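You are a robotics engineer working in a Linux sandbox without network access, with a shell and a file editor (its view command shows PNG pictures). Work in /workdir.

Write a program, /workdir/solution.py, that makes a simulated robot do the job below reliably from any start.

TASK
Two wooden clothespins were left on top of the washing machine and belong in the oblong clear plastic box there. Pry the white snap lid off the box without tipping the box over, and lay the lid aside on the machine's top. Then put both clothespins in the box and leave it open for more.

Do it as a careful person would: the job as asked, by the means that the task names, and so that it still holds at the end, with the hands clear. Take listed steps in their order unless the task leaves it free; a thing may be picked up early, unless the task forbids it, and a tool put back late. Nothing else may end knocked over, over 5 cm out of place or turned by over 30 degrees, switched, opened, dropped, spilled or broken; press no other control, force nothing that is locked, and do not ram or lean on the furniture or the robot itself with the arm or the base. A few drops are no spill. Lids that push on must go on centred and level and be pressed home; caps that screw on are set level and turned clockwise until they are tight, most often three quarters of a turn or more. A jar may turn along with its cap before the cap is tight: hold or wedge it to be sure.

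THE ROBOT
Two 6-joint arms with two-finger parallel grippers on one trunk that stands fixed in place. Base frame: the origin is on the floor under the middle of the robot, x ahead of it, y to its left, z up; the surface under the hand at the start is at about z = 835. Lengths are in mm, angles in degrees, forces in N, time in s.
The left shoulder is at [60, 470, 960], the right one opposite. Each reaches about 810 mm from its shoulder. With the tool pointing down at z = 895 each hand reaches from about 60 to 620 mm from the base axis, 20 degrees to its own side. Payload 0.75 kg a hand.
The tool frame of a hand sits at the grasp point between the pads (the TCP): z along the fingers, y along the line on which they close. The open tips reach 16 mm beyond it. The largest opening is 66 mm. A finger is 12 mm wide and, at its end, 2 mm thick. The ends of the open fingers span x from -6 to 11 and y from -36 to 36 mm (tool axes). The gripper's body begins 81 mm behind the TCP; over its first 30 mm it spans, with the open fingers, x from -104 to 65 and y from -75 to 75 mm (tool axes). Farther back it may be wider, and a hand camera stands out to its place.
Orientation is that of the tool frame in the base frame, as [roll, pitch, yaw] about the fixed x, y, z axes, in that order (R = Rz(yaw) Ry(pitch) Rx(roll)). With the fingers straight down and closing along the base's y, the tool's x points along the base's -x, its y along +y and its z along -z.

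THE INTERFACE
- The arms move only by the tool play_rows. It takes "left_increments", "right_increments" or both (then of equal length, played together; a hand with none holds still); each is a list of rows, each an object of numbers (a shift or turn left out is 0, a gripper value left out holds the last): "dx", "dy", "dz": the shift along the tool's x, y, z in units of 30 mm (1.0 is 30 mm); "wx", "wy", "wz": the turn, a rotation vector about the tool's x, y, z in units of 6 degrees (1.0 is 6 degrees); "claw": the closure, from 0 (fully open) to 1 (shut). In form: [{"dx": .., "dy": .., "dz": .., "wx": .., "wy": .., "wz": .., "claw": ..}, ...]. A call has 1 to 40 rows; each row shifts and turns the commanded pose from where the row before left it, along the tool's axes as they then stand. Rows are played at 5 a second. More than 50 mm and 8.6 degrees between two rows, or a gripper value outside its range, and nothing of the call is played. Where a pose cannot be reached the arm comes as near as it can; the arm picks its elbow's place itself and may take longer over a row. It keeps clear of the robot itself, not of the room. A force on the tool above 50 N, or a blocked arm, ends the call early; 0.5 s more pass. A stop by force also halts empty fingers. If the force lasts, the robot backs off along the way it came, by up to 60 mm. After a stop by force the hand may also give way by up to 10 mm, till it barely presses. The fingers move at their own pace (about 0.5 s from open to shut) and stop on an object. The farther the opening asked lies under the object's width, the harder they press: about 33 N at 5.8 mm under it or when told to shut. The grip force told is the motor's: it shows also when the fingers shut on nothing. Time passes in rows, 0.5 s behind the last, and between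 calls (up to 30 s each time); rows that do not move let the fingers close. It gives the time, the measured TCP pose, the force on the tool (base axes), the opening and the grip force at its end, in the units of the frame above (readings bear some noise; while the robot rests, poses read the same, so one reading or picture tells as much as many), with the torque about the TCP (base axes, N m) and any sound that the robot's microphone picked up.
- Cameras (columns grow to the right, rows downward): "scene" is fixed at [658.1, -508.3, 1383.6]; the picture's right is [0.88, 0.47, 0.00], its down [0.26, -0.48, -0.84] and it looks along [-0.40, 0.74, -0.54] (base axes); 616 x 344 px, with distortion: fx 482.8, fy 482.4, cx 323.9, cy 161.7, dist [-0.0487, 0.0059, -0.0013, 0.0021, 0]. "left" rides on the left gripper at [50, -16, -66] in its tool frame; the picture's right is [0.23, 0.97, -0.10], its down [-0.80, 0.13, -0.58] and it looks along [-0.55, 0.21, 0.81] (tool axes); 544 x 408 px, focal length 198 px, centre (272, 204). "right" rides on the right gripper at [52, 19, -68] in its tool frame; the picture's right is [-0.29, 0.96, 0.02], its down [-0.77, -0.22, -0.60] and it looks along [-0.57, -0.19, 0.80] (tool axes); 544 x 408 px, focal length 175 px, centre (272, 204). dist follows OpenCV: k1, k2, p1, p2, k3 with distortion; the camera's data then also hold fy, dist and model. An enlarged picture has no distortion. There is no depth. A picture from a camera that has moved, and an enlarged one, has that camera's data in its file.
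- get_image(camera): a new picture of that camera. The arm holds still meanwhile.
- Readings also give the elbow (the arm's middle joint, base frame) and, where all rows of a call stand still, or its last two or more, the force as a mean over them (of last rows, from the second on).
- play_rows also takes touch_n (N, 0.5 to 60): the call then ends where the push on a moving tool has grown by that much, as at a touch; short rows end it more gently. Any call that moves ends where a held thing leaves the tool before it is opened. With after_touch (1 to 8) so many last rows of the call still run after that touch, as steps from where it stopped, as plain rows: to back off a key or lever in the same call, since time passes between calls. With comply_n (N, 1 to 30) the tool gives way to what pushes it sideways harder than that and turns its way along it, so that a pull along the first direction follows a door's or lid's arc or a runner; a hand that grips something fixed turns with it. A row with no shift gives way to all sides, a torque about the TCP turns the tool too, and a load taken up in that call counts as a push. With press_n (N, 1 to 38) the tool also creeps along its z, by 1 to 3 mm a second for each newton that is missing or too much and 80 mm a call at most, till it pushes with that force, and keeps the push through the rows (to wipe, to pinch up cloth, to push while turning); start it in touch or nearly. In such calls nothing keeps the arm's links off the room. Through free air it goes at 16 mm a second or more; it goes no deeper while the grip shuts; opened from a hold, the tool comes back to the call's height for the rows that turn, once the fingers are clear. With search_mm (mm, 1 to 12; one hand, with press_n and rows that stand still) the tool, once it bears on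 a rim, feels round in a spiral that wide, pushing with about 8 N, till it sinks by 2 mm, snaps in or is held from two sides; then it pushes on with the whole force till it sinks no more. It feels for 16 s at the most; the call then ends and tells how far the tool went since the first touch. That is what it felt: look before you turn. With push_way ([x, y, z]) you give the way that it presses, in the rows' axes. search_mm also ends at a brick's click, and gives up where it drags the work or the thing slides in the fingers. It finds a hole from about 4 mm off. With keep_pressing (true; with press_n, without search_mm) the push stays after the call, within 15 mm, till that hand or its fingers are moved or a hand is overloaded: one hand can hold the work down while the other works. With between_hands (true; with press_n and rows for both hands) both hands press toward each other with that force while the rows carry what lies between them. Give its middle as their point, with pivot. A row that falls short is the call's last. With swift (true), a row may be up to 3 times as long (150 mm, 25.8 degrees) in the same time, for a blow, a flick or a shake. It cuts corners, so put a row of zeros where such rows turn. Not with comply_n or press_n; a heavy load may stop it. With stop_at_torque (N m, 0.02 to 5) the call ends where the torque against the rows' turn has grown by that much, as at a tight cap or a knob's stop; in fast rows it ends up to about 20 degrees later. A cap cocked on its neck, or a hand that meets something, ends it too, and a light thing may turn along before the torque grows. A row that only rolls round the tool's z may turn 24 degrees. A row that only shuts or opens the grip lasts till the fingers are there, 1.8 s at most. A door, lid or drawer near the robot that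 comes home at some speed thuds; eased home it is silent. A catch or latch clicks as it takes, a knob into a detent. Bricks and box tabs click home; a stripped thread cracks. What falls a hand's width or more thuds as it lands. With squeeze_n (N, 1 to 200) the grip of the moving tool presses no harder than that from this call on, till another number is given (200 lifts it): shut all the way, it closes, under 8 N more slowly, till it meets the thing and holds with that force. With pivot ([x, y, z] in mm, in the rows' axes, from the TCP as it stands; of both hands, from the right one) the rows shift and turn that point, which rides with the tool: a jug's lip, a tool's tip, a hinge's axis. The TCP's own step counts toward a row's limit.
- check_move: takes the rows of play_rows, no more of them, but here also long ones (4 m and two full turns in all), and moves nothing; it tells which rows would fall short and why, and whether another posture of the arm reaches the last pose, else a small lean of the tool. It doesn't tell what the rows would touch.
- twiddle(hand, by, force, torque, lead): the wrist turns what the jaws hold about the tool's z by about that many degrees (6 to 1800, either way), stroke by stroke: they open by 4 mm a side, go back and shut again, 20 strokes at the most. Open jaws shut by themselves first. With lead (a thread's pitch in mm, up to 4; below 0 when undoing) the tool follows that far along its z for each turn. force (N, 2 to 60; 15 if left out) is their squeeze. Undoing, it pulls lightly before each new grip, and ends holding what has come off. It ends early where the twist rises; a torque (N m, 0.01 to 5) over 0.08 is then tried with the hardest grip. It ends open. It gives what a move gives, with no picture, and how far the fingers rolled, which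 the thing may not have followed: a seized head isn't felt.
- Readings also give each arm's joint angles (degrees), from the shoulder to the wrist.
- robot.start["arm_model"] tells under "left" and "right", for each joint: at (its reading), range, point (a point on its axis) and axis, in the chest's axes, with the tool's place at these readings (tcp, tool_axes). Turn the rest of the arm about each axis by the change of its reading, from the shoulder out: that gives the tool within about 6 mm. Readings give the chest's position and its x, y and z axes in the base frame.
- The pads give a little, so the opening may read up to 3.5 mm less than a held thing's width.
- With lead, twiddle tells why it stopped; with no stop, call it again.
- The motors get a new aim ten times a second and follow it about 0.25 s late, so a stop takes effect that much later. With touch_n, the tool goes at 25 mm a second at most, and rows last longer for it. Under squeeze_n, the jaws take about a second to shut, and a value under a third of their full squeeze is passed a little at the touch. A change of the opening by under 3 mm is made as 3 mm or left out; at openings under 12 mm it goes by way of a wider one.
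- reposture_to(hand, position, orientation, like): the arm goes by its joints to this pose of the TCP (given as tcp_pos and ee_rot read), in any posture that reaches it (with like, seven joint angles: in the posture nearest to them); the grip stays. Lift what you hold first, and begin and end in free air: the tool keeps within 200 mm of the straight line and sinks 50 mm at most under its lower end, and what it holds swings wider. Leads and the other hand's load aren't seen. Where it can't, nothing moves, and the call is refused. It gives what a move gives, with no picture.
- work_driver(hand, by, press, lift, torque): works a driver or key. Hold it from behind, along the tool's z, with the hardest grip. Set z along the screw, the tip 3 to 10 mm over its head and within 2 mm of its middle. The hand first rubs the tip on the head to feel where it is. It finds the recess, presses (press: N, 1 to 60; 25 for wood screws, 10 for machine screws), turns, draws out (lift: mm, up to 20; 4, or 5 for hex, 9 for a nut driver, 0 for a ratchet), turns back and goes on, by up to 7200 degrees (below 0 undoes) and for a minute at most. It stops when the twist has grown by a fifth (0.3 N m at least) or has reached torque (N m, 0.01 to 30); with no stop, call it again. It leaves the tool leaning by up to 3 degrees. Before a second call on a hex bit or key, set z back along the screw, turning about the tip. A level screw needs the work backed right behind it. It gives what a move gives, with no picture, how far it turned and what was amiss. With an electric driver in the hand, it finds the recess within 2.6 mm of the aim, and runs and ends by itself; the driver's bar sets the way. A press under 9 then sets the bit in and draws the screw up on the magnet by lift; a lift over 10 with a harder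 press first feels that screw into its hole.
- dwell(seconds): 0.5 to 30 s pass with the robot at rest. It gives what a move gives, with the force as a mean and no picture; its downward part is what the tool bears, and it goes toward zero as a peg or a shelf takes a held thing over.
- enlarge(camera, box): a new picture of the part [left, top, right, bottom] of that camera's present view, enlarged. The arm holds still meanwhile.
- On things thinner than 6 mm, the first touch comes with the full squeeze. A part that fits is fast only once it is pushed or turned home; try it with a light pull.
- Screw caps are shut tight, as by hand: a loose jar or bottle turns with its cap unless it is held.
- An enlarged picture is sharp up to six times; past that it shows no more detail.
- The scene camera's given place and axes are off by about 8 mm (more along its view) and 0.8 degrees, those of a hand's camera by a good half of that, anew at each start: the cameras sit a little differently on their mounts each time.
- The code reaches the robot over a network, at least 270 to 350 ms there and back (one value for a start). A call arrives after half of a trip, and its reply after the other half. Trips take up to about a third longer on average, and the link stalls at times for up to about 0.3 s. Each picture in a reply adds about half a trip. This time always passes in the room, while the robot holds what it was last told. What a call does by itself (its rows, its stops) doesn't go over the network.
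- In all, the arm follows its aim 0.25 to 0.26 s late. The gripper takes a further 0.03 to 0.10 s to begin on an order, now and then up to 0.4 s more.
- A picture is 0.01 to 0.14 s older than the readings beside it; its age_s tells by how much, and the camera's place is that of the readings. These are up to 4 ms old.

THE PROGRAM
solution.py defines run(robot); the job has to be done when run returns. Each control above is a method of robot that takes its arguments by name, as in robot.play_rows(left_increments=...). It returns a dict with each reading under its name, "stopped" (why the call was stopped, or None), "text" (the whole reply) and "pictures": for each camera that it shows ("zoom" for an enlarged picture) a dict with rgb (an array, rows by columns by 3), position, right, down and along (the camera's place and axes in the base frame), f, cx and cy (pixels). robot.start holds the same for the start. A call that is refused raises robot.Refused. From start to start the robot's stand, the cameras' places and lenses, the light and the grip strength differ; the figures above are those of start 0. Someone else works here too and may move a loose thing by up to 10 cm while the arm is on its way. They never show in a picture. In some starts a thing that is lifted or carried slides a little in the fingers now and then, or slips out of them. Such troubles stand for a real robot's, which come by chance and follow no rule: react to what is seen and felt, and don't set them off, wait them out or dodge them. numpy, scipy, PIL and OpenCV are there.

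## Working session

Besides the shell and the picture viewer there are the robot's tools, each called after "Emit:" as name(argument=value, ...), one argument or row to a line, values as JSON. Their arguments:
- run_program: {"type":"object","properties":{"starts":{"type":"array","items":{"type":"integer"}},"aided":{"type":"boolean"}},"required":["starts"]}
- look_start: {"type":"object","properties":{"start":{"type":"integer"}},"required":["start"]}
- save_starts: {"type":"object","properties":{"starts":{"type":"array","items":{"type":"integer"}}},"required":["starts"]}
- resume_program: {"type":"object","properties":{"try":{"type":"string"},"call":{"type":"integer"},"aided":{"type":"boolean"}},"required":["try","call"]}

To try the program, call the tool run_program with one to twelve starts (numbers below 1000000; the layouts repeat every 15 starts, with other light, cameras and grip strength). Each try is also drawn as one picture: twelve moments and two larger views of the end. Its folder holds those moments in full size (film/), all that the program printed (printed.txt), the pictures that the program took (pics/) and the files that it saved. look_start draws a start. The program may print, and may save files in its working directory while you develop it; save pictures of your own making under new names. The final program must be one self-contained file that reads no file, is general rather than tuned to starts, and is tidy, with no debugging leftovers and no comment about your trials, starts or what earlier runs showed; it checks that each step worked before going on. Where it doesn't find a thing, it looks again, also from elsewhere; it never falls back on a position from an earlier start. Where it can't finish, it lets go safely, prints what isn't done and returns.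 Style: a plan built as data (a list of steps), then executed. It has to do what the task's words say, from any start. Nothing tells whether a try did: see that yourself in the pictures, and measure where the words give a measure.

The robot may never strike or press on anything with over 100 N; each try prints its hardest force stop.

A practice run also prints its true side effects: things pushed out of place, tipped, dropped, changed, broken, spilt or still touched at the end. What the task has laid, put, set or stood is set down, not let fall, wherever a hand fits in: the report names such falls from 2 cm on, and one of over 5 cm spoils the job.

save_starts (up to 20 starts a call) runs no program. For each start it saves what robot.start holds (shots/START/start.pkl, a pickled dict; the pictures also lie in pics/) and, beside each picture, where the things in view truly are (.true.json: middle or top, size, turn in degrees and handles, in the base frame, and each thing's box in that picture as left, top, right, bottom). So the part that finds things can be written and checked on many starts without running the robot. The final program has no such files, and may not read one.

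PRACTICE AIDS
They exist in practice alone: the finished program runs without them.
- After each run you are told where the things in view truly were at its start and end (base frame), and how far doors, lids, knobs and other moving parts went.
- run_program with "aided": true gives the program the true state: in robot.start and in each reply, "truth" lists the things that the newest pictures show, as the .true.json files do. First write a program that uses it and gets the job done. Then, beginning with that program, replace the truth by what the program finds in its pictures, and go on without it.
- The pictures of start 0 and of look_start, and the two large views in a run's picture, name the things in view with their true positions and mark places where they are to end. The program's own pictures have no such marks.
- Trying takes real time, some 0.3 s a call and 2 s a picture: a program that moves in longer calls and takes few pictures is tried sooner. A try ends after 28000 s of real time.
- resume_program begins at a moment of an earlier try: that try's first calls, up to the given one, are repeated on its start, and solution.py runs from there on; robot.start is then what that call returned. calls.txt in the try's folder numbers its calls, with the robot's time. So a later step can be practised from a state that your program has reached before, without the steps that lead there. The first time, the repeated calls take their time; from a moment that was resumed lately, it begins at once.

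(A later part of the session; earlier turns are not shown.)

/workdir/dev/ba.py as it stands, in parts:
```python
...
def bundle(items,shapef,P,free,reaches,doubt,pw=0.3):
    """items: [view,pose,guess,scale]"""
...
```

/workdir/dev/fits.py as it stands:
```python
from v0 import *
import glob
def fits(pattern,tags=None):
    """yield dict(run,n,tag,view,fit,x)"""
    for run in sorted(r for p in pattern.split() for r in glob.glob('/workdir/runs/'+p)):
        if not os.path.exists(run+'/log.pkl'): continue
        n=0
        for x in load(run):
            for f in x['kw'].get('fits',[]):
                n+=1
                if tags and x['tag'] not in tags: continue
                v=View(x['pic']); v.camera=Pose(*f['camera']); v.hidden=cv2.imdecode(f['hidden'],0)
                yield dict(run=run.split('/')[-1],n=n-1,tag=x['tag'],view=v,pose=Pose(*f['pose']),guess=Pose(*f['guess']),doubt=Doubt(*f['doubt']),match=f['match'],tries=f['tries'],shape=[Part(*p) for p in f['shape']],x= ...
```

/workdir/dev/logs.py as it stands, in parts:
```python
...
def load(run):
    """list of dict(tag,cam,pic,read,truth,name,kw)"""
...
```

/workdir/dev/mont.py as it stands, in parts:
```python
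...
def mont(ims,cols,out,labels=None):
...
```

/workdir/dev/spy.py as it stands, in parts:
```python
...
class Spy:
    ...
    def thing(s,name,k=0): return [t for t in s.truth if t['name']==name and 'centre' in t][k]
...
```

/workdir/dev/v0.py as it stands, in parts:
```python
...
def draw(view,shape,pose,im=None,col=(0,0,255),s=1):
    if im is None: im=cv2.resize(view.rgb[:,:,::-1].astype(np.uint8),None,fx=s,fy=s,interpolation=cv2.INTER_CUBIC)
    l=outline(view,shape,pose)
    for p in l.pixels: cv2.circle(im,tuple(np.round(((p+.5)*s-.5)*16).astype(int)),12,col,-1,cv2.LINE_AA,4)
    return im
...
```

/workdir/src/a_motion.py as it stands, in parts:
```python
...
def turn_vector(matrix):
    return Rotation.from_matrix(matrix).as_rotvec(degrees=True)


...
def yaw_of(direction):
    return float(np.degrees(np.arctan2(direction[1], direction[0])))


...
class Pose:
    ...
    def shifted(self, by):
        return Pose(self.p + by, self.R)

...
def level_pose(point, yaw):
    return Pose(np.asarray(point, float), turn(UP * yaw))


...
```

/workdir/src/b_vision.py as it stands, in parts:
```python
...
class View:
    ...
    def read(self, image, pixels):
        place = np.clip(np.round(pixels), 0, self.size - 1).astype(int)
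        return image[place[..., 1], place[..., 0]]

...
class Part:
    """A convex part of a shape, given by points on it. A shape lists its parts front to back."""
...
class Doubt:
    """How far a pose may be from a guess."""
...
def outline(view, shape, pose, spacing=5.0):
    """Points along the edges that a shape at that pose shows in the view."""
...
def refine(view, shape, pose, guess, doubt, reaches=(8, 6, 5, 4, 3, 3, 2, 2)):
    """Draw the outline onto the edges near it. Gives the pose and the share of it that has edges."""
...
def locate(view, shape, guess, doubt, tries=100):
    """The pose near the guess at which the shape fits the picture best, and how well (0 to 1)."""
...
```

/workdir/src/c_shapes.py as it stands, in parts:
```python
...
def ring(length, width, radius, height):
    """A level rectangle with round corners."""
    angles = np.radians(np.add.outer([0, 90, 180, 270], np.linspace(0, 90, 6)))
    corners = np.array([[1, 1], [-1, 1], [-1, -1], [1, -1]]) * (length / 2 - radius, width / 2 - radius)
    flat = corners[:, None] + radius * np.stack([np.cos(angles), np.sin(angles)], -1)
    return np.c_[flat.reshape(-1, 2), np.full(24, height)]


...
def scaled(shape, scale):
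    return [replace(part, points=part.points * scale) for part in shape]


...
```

```bash
cd /workdir && cat dev/logs.py && cat dev/mont.py && cd dev && cat > /tmp/t1.py <<'E'
from fits import *
ims=[]
for f in fits('021* 020* 019*',['stow_pin']):
    T=f['x']['truth']; b=thing(T,'food box')
    print(f['run'],f['n'],f['cam'],round(f['match'],2),round(outline(f['view'],f['shape'],f['pose']).seen,2),np.round(f['pose'].p),np.round(f['guess'].p),b['centre'],b['foot_top_z'],b['yaw'],round(yaw_of(f['pose'].R[:,0])), f['view'].focal)
E
python /tmp/t1.py 2>&1 || (cp /tmp/t1.py t1.py; python t1.py)
```

```text
import pickle,glob,cv2,numpy as np,sys
sys.path.insert(0,'/workdir/dev'); sys.path.insert(0,'/workdir')
from mont import mont
np.set_printoptions(precision=1,suppress=True,linewidth=200)
def load(run):
    """list of dict(tag,cam,pic,read,truth,name,kw)"""
    L=pickle.load(open(run+'/log.pkl','rb')); out=[]; read=None; truth=None
    for name,kw,tag,d in L:
        if 'left_tcp_pos' in d: read=d
        if 'truth' in d: truth=d['truth']
        for c,p in d['pictures'].items():
            p=dict(p); p['rgb']=cv2.imdecode(p['rgb'],1)
            out.append(dict(tag=tag,cam=kw.get('camera',c),pic=p,read=read,truth=truth,name=name,kw=kw,start=L[0][3]))
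    return out
import cv2,numpy as np,sys
def mont(ims,cols,out,labels=None):
    h=max(i.shape[0] for i in ims);w=max(i.shape[1] for i in ims)
    rows=(len(ims)+cols-1)//cols
    M=np.zeros((rows*h,cols*w,3),np.uint8)
    for k,i in enumerate(ims):
        i=i.copy()
        if labels: cv2.putText(i,str(labels[k]),(5,20),0,0.6,(0,255,255),2)
        M[k//cols*h:k//cols*h+i.shape[0],k%cols*w:k%cols*w+i.shape[1]]=i
    cv2.imwrite(out,M)
if __name__=='__main__':
    out=sys.argv[1];cols=int(sys.argv[2]);fs=sys.argv[3:]
    mont([cv2.imread(f) for f in fs],cols,out,[f.split('/')[-1][:-4] for f in fs])
Traceback (most recent call last):
  File "/tmp/t1.py", line 1, in <module>
    from fits import *
ModuleNotFoundError: No module named 'fits'
021_start0 14 left 0.68 0.58 [412. -10. 845.] [415.  -9. 845.] [413.0, -8.0, 877.0] [847.0, 907.0] 95.0 93 290.3
021_start0 15 left 0.65 0.64 [412. -11. 844.] [412. -10. 845.] [413.0, -8.0, 877.0] [847.0, 907.0] 95.0 93 271.7
021_start0 18 left 0.61 0.6 [413.  -7. 847.] [415.  -9. 845.] [414.0, -9.0, 877.0] [847.0, 907.0] 95.0 93 290.0
021_start0 19 left 0.66 0.64 [414.  -9. 847.] [413.  -7. 847.] [414.0, -9.0, 877.0] [847.0, 907.0] 95.0 93 278.0
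021_start12 14 left 0.57 0.77 [483. -65. 835.] [471. -64. 842.] [478.0, -63.0, 880.0] [851.0, 909.0] 92.0 91 368.0
021_start12 15 left 0.54 0.32 [475. -65. 839.] [483. -65. 835.] [478.0, -63.0, 880.0] [851.0, 909.0] 92.0 91 322.2
021_start12 18 left 0.67 0.33 [483. -28. 845.] [471. -64. 842.] [483.0, -49.0, 880.0] [851.0, 909.0] 91.0 89 366.4
021_start12 19 left 0.42 0.35 [482. -14. 843.] [483. -28. 845.] [483.0, -49.0, 880.0] [851.0, 909.0] 91.0 89 364.8
021_start12 22 left 0.64 0.66 [487. -48. 843.] [471. -64. 842.] [483.0, -48.0, 880.0] [851.0, 909.0] 91.0 90 368.0
021_start12 23 left 0.6 0.64 [485. -53. 840.] [487. -48. 843.] [483.0, -48.0, 880.0] [851.0, 909.0] 91.0 90 362.5
021_start12 32 left 0.62 0.65 [488. -45. 843.] [471. -64. 842.] [484.0, -45.0, 880.0] [851.0, 909.0] 91.0 90 368.0
021_start12 33 left 0.58 0.67 [486. -50. 839.] [488. -45. 843.] [484.0, -45.0, 880.0] [851.0, 909.0] 91.0 90 363.3
021_start3 15 right 0.7 0.52 [ 434. -179.  850.] [ 424. -175.  853.] [431.0, -175.0, 885.0] [856.0, 915.0] 83.0 80 256.1
021_start3 16 right 0.62 0.62 [ 434. -180.  853.] [ 434. -179.  850.] [431.0, -175.0, 885.0] [856.0, 915.0] 83.0 81 261.6
021_start3 19 right 0.57 0.69 [ 433. -178.  851.] [ 424. -175.  853.] [432.0, -174.0, 885.0] [856.0, 915.0] 83.0 81 303.3
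021_start3 20 right 0.62 0.53 [ 432. -178.  851.] [ 433. -178.  851.] [432.0, -174.0, 885.0] [856.0, 915.0] 83.0 81 307.9
```

```bash
cd /workdir/dev && cat > t1.py <<'E'
from fits import *
ims=[]
for f in fits('021*',['stow_pin']):
    if (f['run'][-2:],f['n']) in [('t0',14),('12',14),('12',15),('12',18),('12',22),('t3',15)]:
        im=draw(f['view'],f['shape'],f['pose']); 
        im[(f['view'].hidden>0)]=(im[(f['view'].hidden>0)]*0.7+np.array([60,0,0])).astype(np.uint8)
        ims.append(im)
mont(ims,3,'/tmp/m.png',['0-14','12-14','12-15','12-18','12-22','3-15'])
E
python t1.py
```

```text
(no output)
```

View /tmp/m.png

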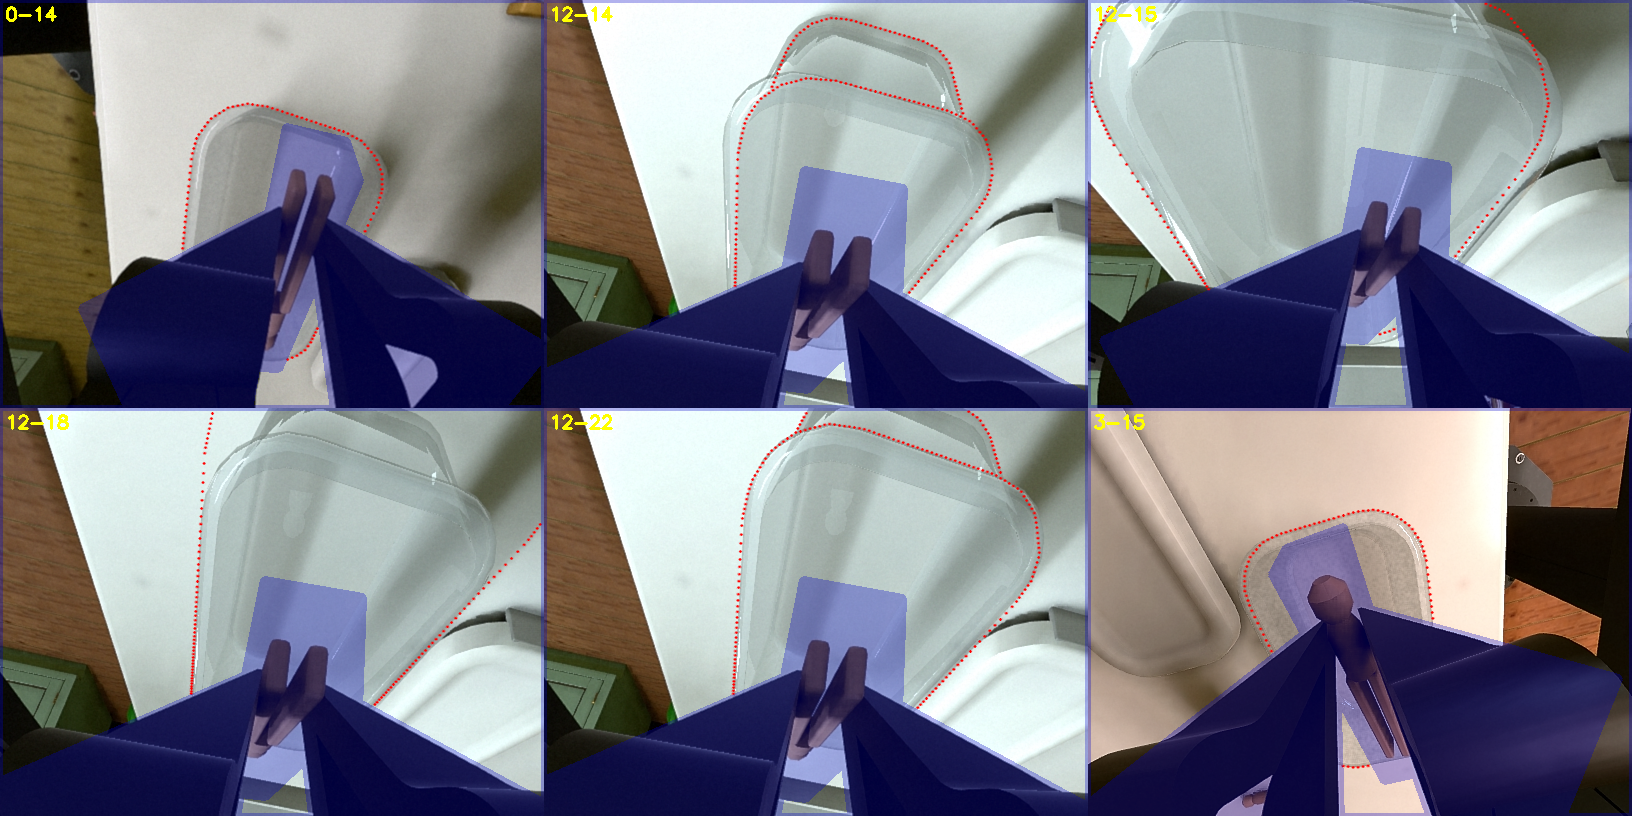

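```bash
cd /workdir/dev && cat > t1.py <<'E'
from fits import *
ims=[]
for f in fits('021*',['stow_pin']):
    if (f['run'][-2:],f['n']) in [('12',14),('t0',15)]:
        g=f['view'].rgb.mean(2)[:300,100:480]
        lo,hi=np.percentile(g[g>100],[3,97]); g=np.clip((g-lo)/(hi-lo)*255,0,255).astype(np.uint8)
        ims.append(cv2.cvtColor(cv2.resize(g,None,fx=2.2,fy=2.2,interpolation=cv2.INTER_CUBIC),cv2.COLOR_GRAY2BGR))
for r in('021_start0','021_start12'):
  for x in load('/workdir/runs/'+r):
    if x['tag']=='check_pin_in_box':
        ims.append(cv2.resize(x['pic']['rgb'][:,:,::-1],None,fx=1.53,fy=1.53,interpolation=cv2.INTER_CUBIC)); break
mont(ims,2,'/tmp/m.png')
E
python t1.py
```

```text
(no output)
```

View /tmp/m.png

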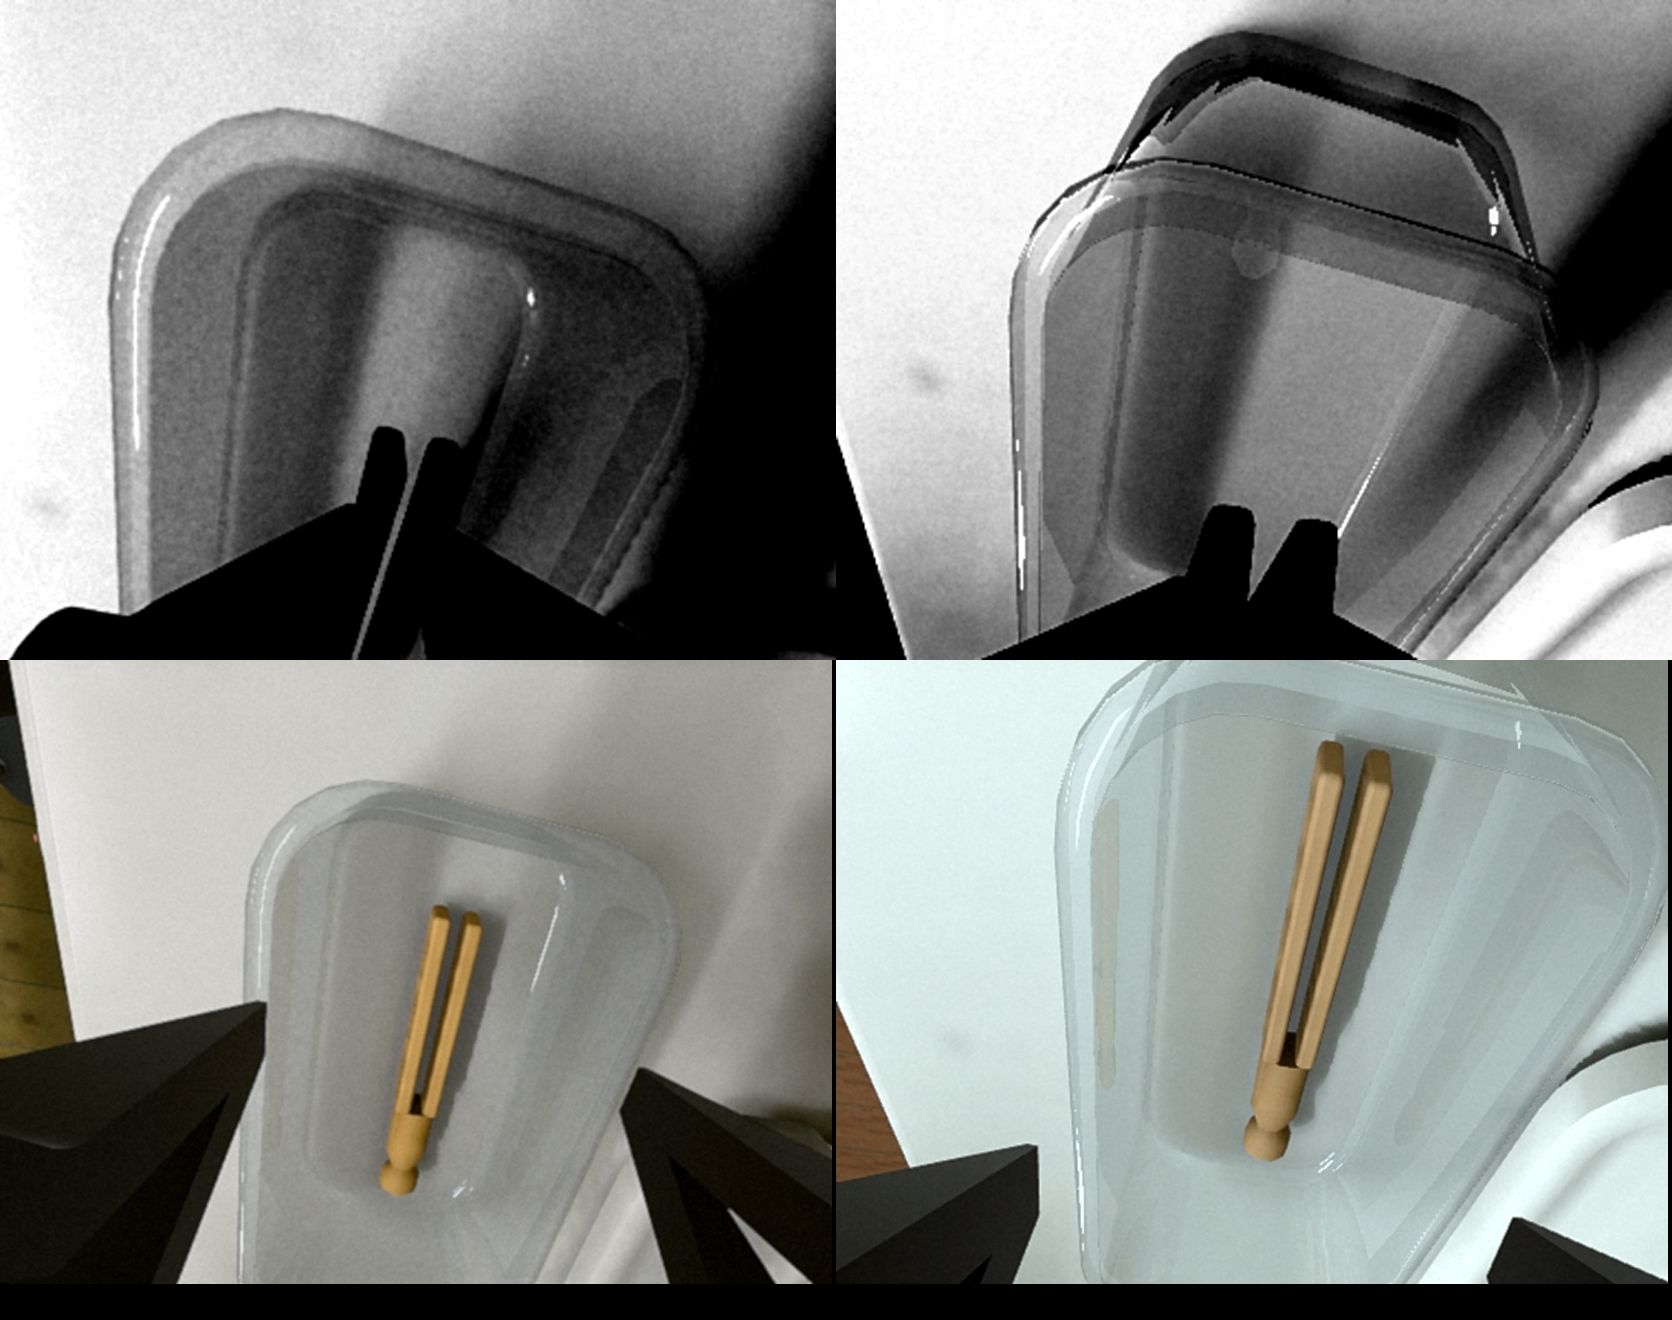

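```bash
cd /workdir/dev && cat > t2.py <<'E'
from fits import *
exec(open('ba.py').read())
def shapef(P,s):
    g=P.get
    return scaled([Part(np.vstack([ring(g('L'),g('W'),g('R'),g('z0')),ring(g('L')-g('d'),g('W')-g('d'),g('R')-g('d')/2,58)]),dark=True,opaque=False),
      Part(np.vstack([ring(134.5,63.5,18,0),ring(141,70,21.3,4.6),ring(g('l'),g('w'),g('r'),g('z'))]),weight=0.7,dark=True)],s)
P=dict(L=155,W=86,R=26,z0=52,d=0.5,l=146,w=77,r=22,z=52)
K={'021_start0':1.039,'021_start12':.99,'021_start3':1.025}
items=[];names=[]
for f in fits('021*',['stow_pin','check_box_open']):
    if len(f['shape'])!=2: continue
    T=f['x']['truth']; b=thing(T,'food box'); s=np.mean(np.array(b['size'][:2])/(155,86))
    g=level_pose([*b['centre'][:2],b['foot_top_z'][0]],b['yaw'])
    if f['run']=='021_start12' and f['cam']!='scene': g=g.shifted([3,0,-9])
    if f['cam']=='scene': g=f['pose']
    p,m=locate(f['view'],shapef(P,s),g,Doubt(8,6,3,3),60)
    print(f['run'],f['n'],round(s,3),round(m,2),np.round(p.p-g.p),turn_vector(p.R@g.R.T))
    items.append([f['view'],p,g,s]); names.append(f['run'][9:]+'-'+str(f['n']))
P=bundle(items,shapef,P,['R','z0','d','l','w','r','z'],(5,4,3,2,2),Doubt(10,10,4,4))
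ims=[draw(v,shapef(P,s),p) for v,p,g,s in items]
for it,n in zip(items,names): print(n,round(refine(it[0],shapef(P,it[3]),it[1],it[2],Doubt(10,10,4,4),(2,2))[1],2),np.round(it[1].p-it[2].p),turn_vector(it[1].R@it[2].R.T))
k=[1,2,6,10,15,18]
mont([ims[i] for i in k],3,'/tmp/m.png',[names[i] for i in k])
E
time python t2.py
```

```text
021_start0 10 1.049 0.61 [-1.  2. -3.] [-0.  -0.2 -0.1]
021_start0 14 1.049 0.61 [-1. -2. -2.] [-0.6 -0.9 -1.9]
021_start0 15 1.049 0.57 [-2. -3. -4.] [-2.2  0.1 -1.9]
021_start0 18 1.049 0.61 [-2. -1. -2.] [-0.5 -0.8 -1.8]
021_start0 19 1.049 0.57 [-1. -0. -1.] [ 0.2 -0.8 -2. ]
021_start12 10 1.0 0.62 [-0. -1. -2.] [ 0.7  0.1 -0. ]
021_start12 14 1.0 0.61 [ 1. -1. -2.] [ 3.5 -5.2 -0.8]
021_start12 15 1.0 0.38 [-5. -6. -2.] [ 0.6 -2.   0.9]
021_start12 18 1.0 0.56 [ 1. -1.  0.] [ 3.  -4.9 -1.3]
021_start12 19 1.0 0.55 [-1. -3. -4.] [ 3.9 -5.2 -1.1]
021_start12 22 1.0 0.58 [ 1. -1. -0.] [ 3.1 -5.  -1.4]
021_start12 23 1.0 0.53 [-1. -6. -3.] [ 2.7 -5.6 -1.1]
021_start12 32 1.0 0.55 [ 1. -1. -0.] [ 3.  -4.9 -1.4]
021_start12 33 1.0 0.49 [-1. -4. -3.] [ 3.2 -5.4 -1.3]
021_start3 11 1.034 0.61 [0. 0. 0.] [ 0.4 -0.1  0.1]
021_start3 15 1.034 0.61 [ 2. -4. -5.] [ 0.2  0.4 -2.3]
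021_start3 16 1.034 0.57 [ 1. -3. -6.] [ 1.   0.2 -2.5]
021_start3 19 1.034 0.53 [-0. -4. -4.] [-0.5 -0.1 -2. ]
021_start3 20 1.034 0.38 [-1. -7. -4.] [-0.3  0.6 -2.3]
5 0.965 {'R': 25.2, 'z0': 52.7, 'd': 0.0, 'l': 146.1, 'w': 77.4, 'r': 21.6, 'z': 53.0}
4 0.73 {'R': 24.8, 'z0': 52.7, 'd': -0.3, 'l': 146.4, 'w': 77.7, 'r': 21.6, 'z': 53.1}
3 0.553 {'R': 24.6, 'z0': 52.7, 'd': -0.4, 'l': 146.5, 'w': 77.8, 'r': 21.5, 'z': 53.1}
2 0.463 {'R': 24.6, 'z0': 52.6, 'd': -0.3, 'l': 146.5, 'w': 77.8, 'r': 21.5, 'z': 53.0}
2 0.45 {'R': 24.6, 'z0': 52.6, 'd': -0.3, 'l': 146.5, 'w': 77.7, 'r': 21.5, 'z': 53.0}
0-10 0.66 [-2.  5. -6.] [ 0.2 -0.3 -0.1]
0-14 0.62 [-2. -2. -2.] [-0.4 -0.5 -2.4]
0-15 0.58 [-4. -4. -3.] [-2.4  2.7 -2. ]
0-18 0.64 [-2. -1. -2.] [-0.4 -0.5 -2.3]
0-19 0.66 [-2. -1. -1.] [ 0.1  0.6 -2.1]
12-10 0.67 [-0. -5. -8.] [ 0.3  0.2 -0. ]
12-14 0.66 [ 1. -1. -3.] [ 3.3 -4.5 -1. ]
12-15 0.42 [-6. -7. -2.] [ 0.5 -1.2  0.8]
12-18 0.6 [ 1. -2. -1.] [ 2.9 -4.4 -1.4]
12-19 0.57 [-1. -3. -4.] [ 3.7 -4.6 -1.2]
12-22 0.61 [ 1. -2. -1.] [ 3.  -4.4 -1.5]
12-23 0.57 [-1. -6. -3.] [ 2.5 -4.8 -1.3]
12-32 0.63 [ 1. -1. -1.] [ 3.  -4.4 -1.5]
12-33 0.55 [-1. -5. -3.] [ 2.8 -5.  -1.3]
3-11 0.65 [ 0. -2. -2.] [ 0.5 -0.1  0.1]
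3-15 0.6 [ 1. -3. -6.] [ 0.7  1.8 -2.6]
3-16 0.57 [ 1. -3. -6.] [ 1.4  1.  -2.8]
3-19 0.58 [-0. -3. -5.] [-0.3  0.7 -2.2]
3-20 0.41 [-2. -7. -4.] [-0.1  1.8 -2.1]
real	0m8.625s
user	0m8.495s
sys	0m0.195s
```

View /tmp/m.png

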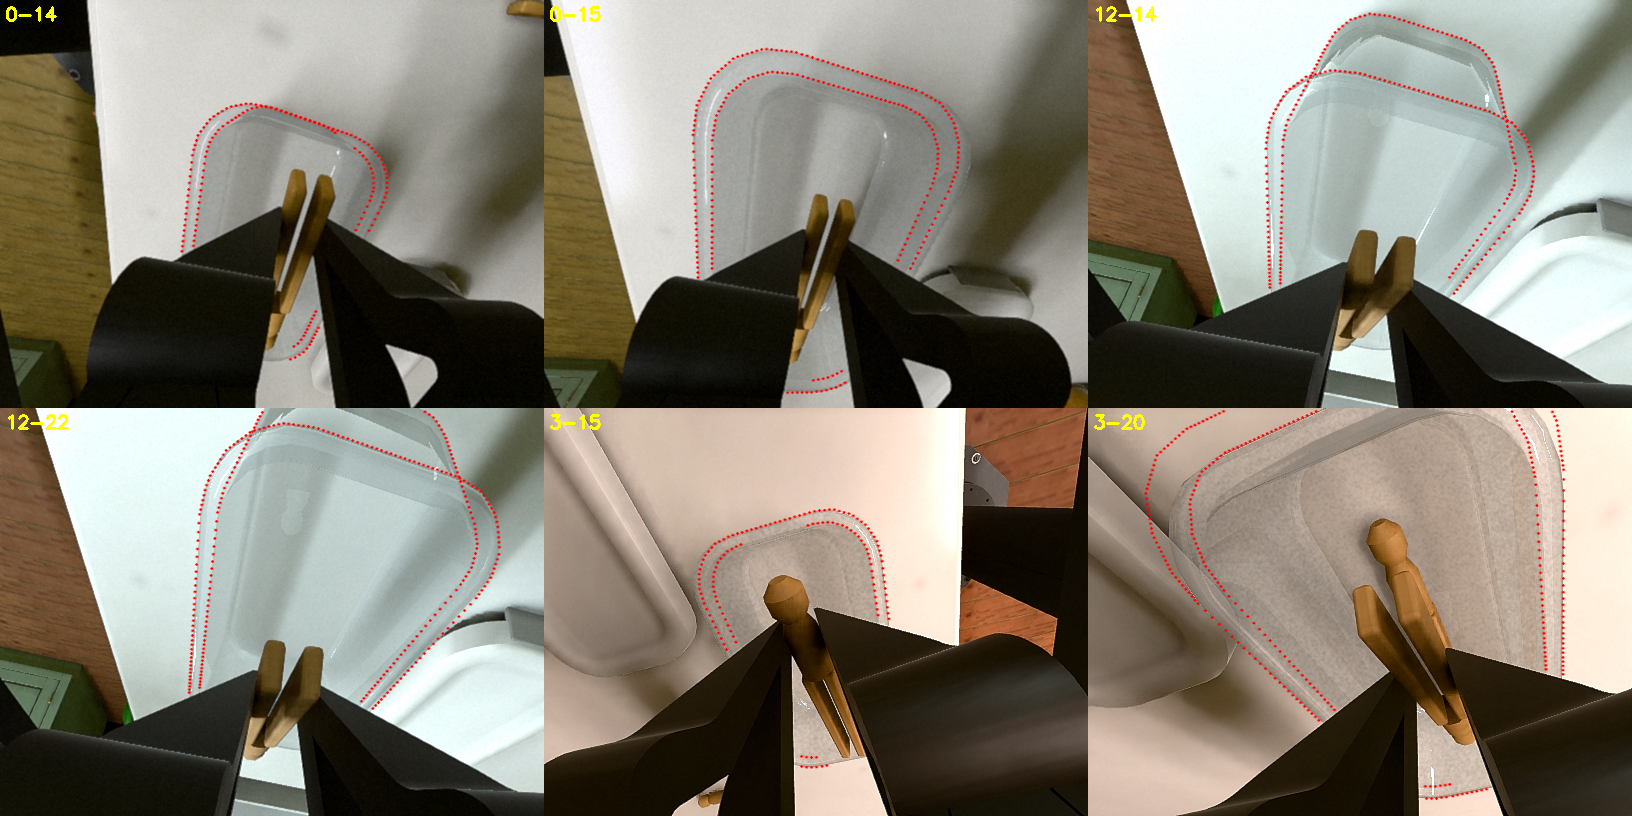

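```bash
cd /workdir/dev && cat > t1.py <<'E'
from fits import *
for r in('021_start0','021_start12','021_start3'):
    L=pickle.load(open(f'/workdir/runs/{r}/log.pkl','rb')); side='right' if r[-1]=='3' else 'left'; row=[];k=0
    T=L[0][3]['truth']; print(r,[(t['name'],t['size']) for t in T if 'size' in t and t['name'][-3:] in('pin','box')])
    for name,kw,tag,d in L:
        if tag=='pick_pin' and name=='play_rows': row.append(f"{d[side+'_tcp_pos'][2]:.1f}/{d[side+'_ft_force'][2]:.0f}")
        elif tag!='pick_pin' and row: print('  ',' '.join(row)); row=[]
E
python t1.py
```

```text
021_start0 [('food box', [163.0, 90.0, 61.0]), ('wooden clothespin', [105.0, 14.0, 14.0]), ('wooden clothespin', [105.0, 14.0, 14.0])]
   943.1/7 942.4/7 903.5/-0 902.7/1 864.4/12 864.2/17 864.3/14 952.8/-9
   941.9/5 941.5/6 904.6/-1 904.6/2 865.3/6 865.0/16 864.8/14 945.5/-8
021_start12 [('food box', [155.0, 86.0, 58.0]), ('wooden clothespin', [100.0, 13.0, 13.0]), ('wooden clothespin', [100.0, 13.0, 13.0])]
   924.1/5 923.6/6 885.7/2 886.0/1 856.8/16 856.4/21 856.5/15 943.7/-9
   924.5/6 922.6/6 884.6/2 885.0/3 856.4/15 856.2/20 856.0/15 940.9/-10
   925.6/7 924.1/5 886.0/1 885.8/1 856.1/15 855.8/19 855.9/15 936.9/-10
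   926.9/5 926.4/6 886.7/-1 886.4/3 877.5/26 877.5/29 877.4/-1 878.2/1 878.2/1 1078.7/6
   930.8/7 929.9/5 887.4/0 888.4/1 878.9/26 878.9/27 878.4/-0 879.4/1 879.4/0 1078.0/6
   926.3/6 924.6/4 887.1/-1 886.9/1 877.5/26 877.5/30 877.9/-1 878.7/1 878.7/1 1074.4/4
   926.2/7 924.5/4 885.2/0 885.1/2 878.7/24 878.8/26 878.2/24 954.0/-10
021_start3 [('food box', [160.0, 89.0, 60.0]), ('wooden clothespin', [103.0, 14.0, 14.0]), ('wooden clothespin', [103.0, 14.0, 14.0])]
   947.6/-3 947.2/-3 908.8/2 907.8/3 881.0/4 872.2/11 872.3/12 871.1/18 950.2/-8
   945.3/7 944.6/8 906.6/-4 907.0/-2 873.4/9 873.5/12 872.7/6 950.4/-5
```

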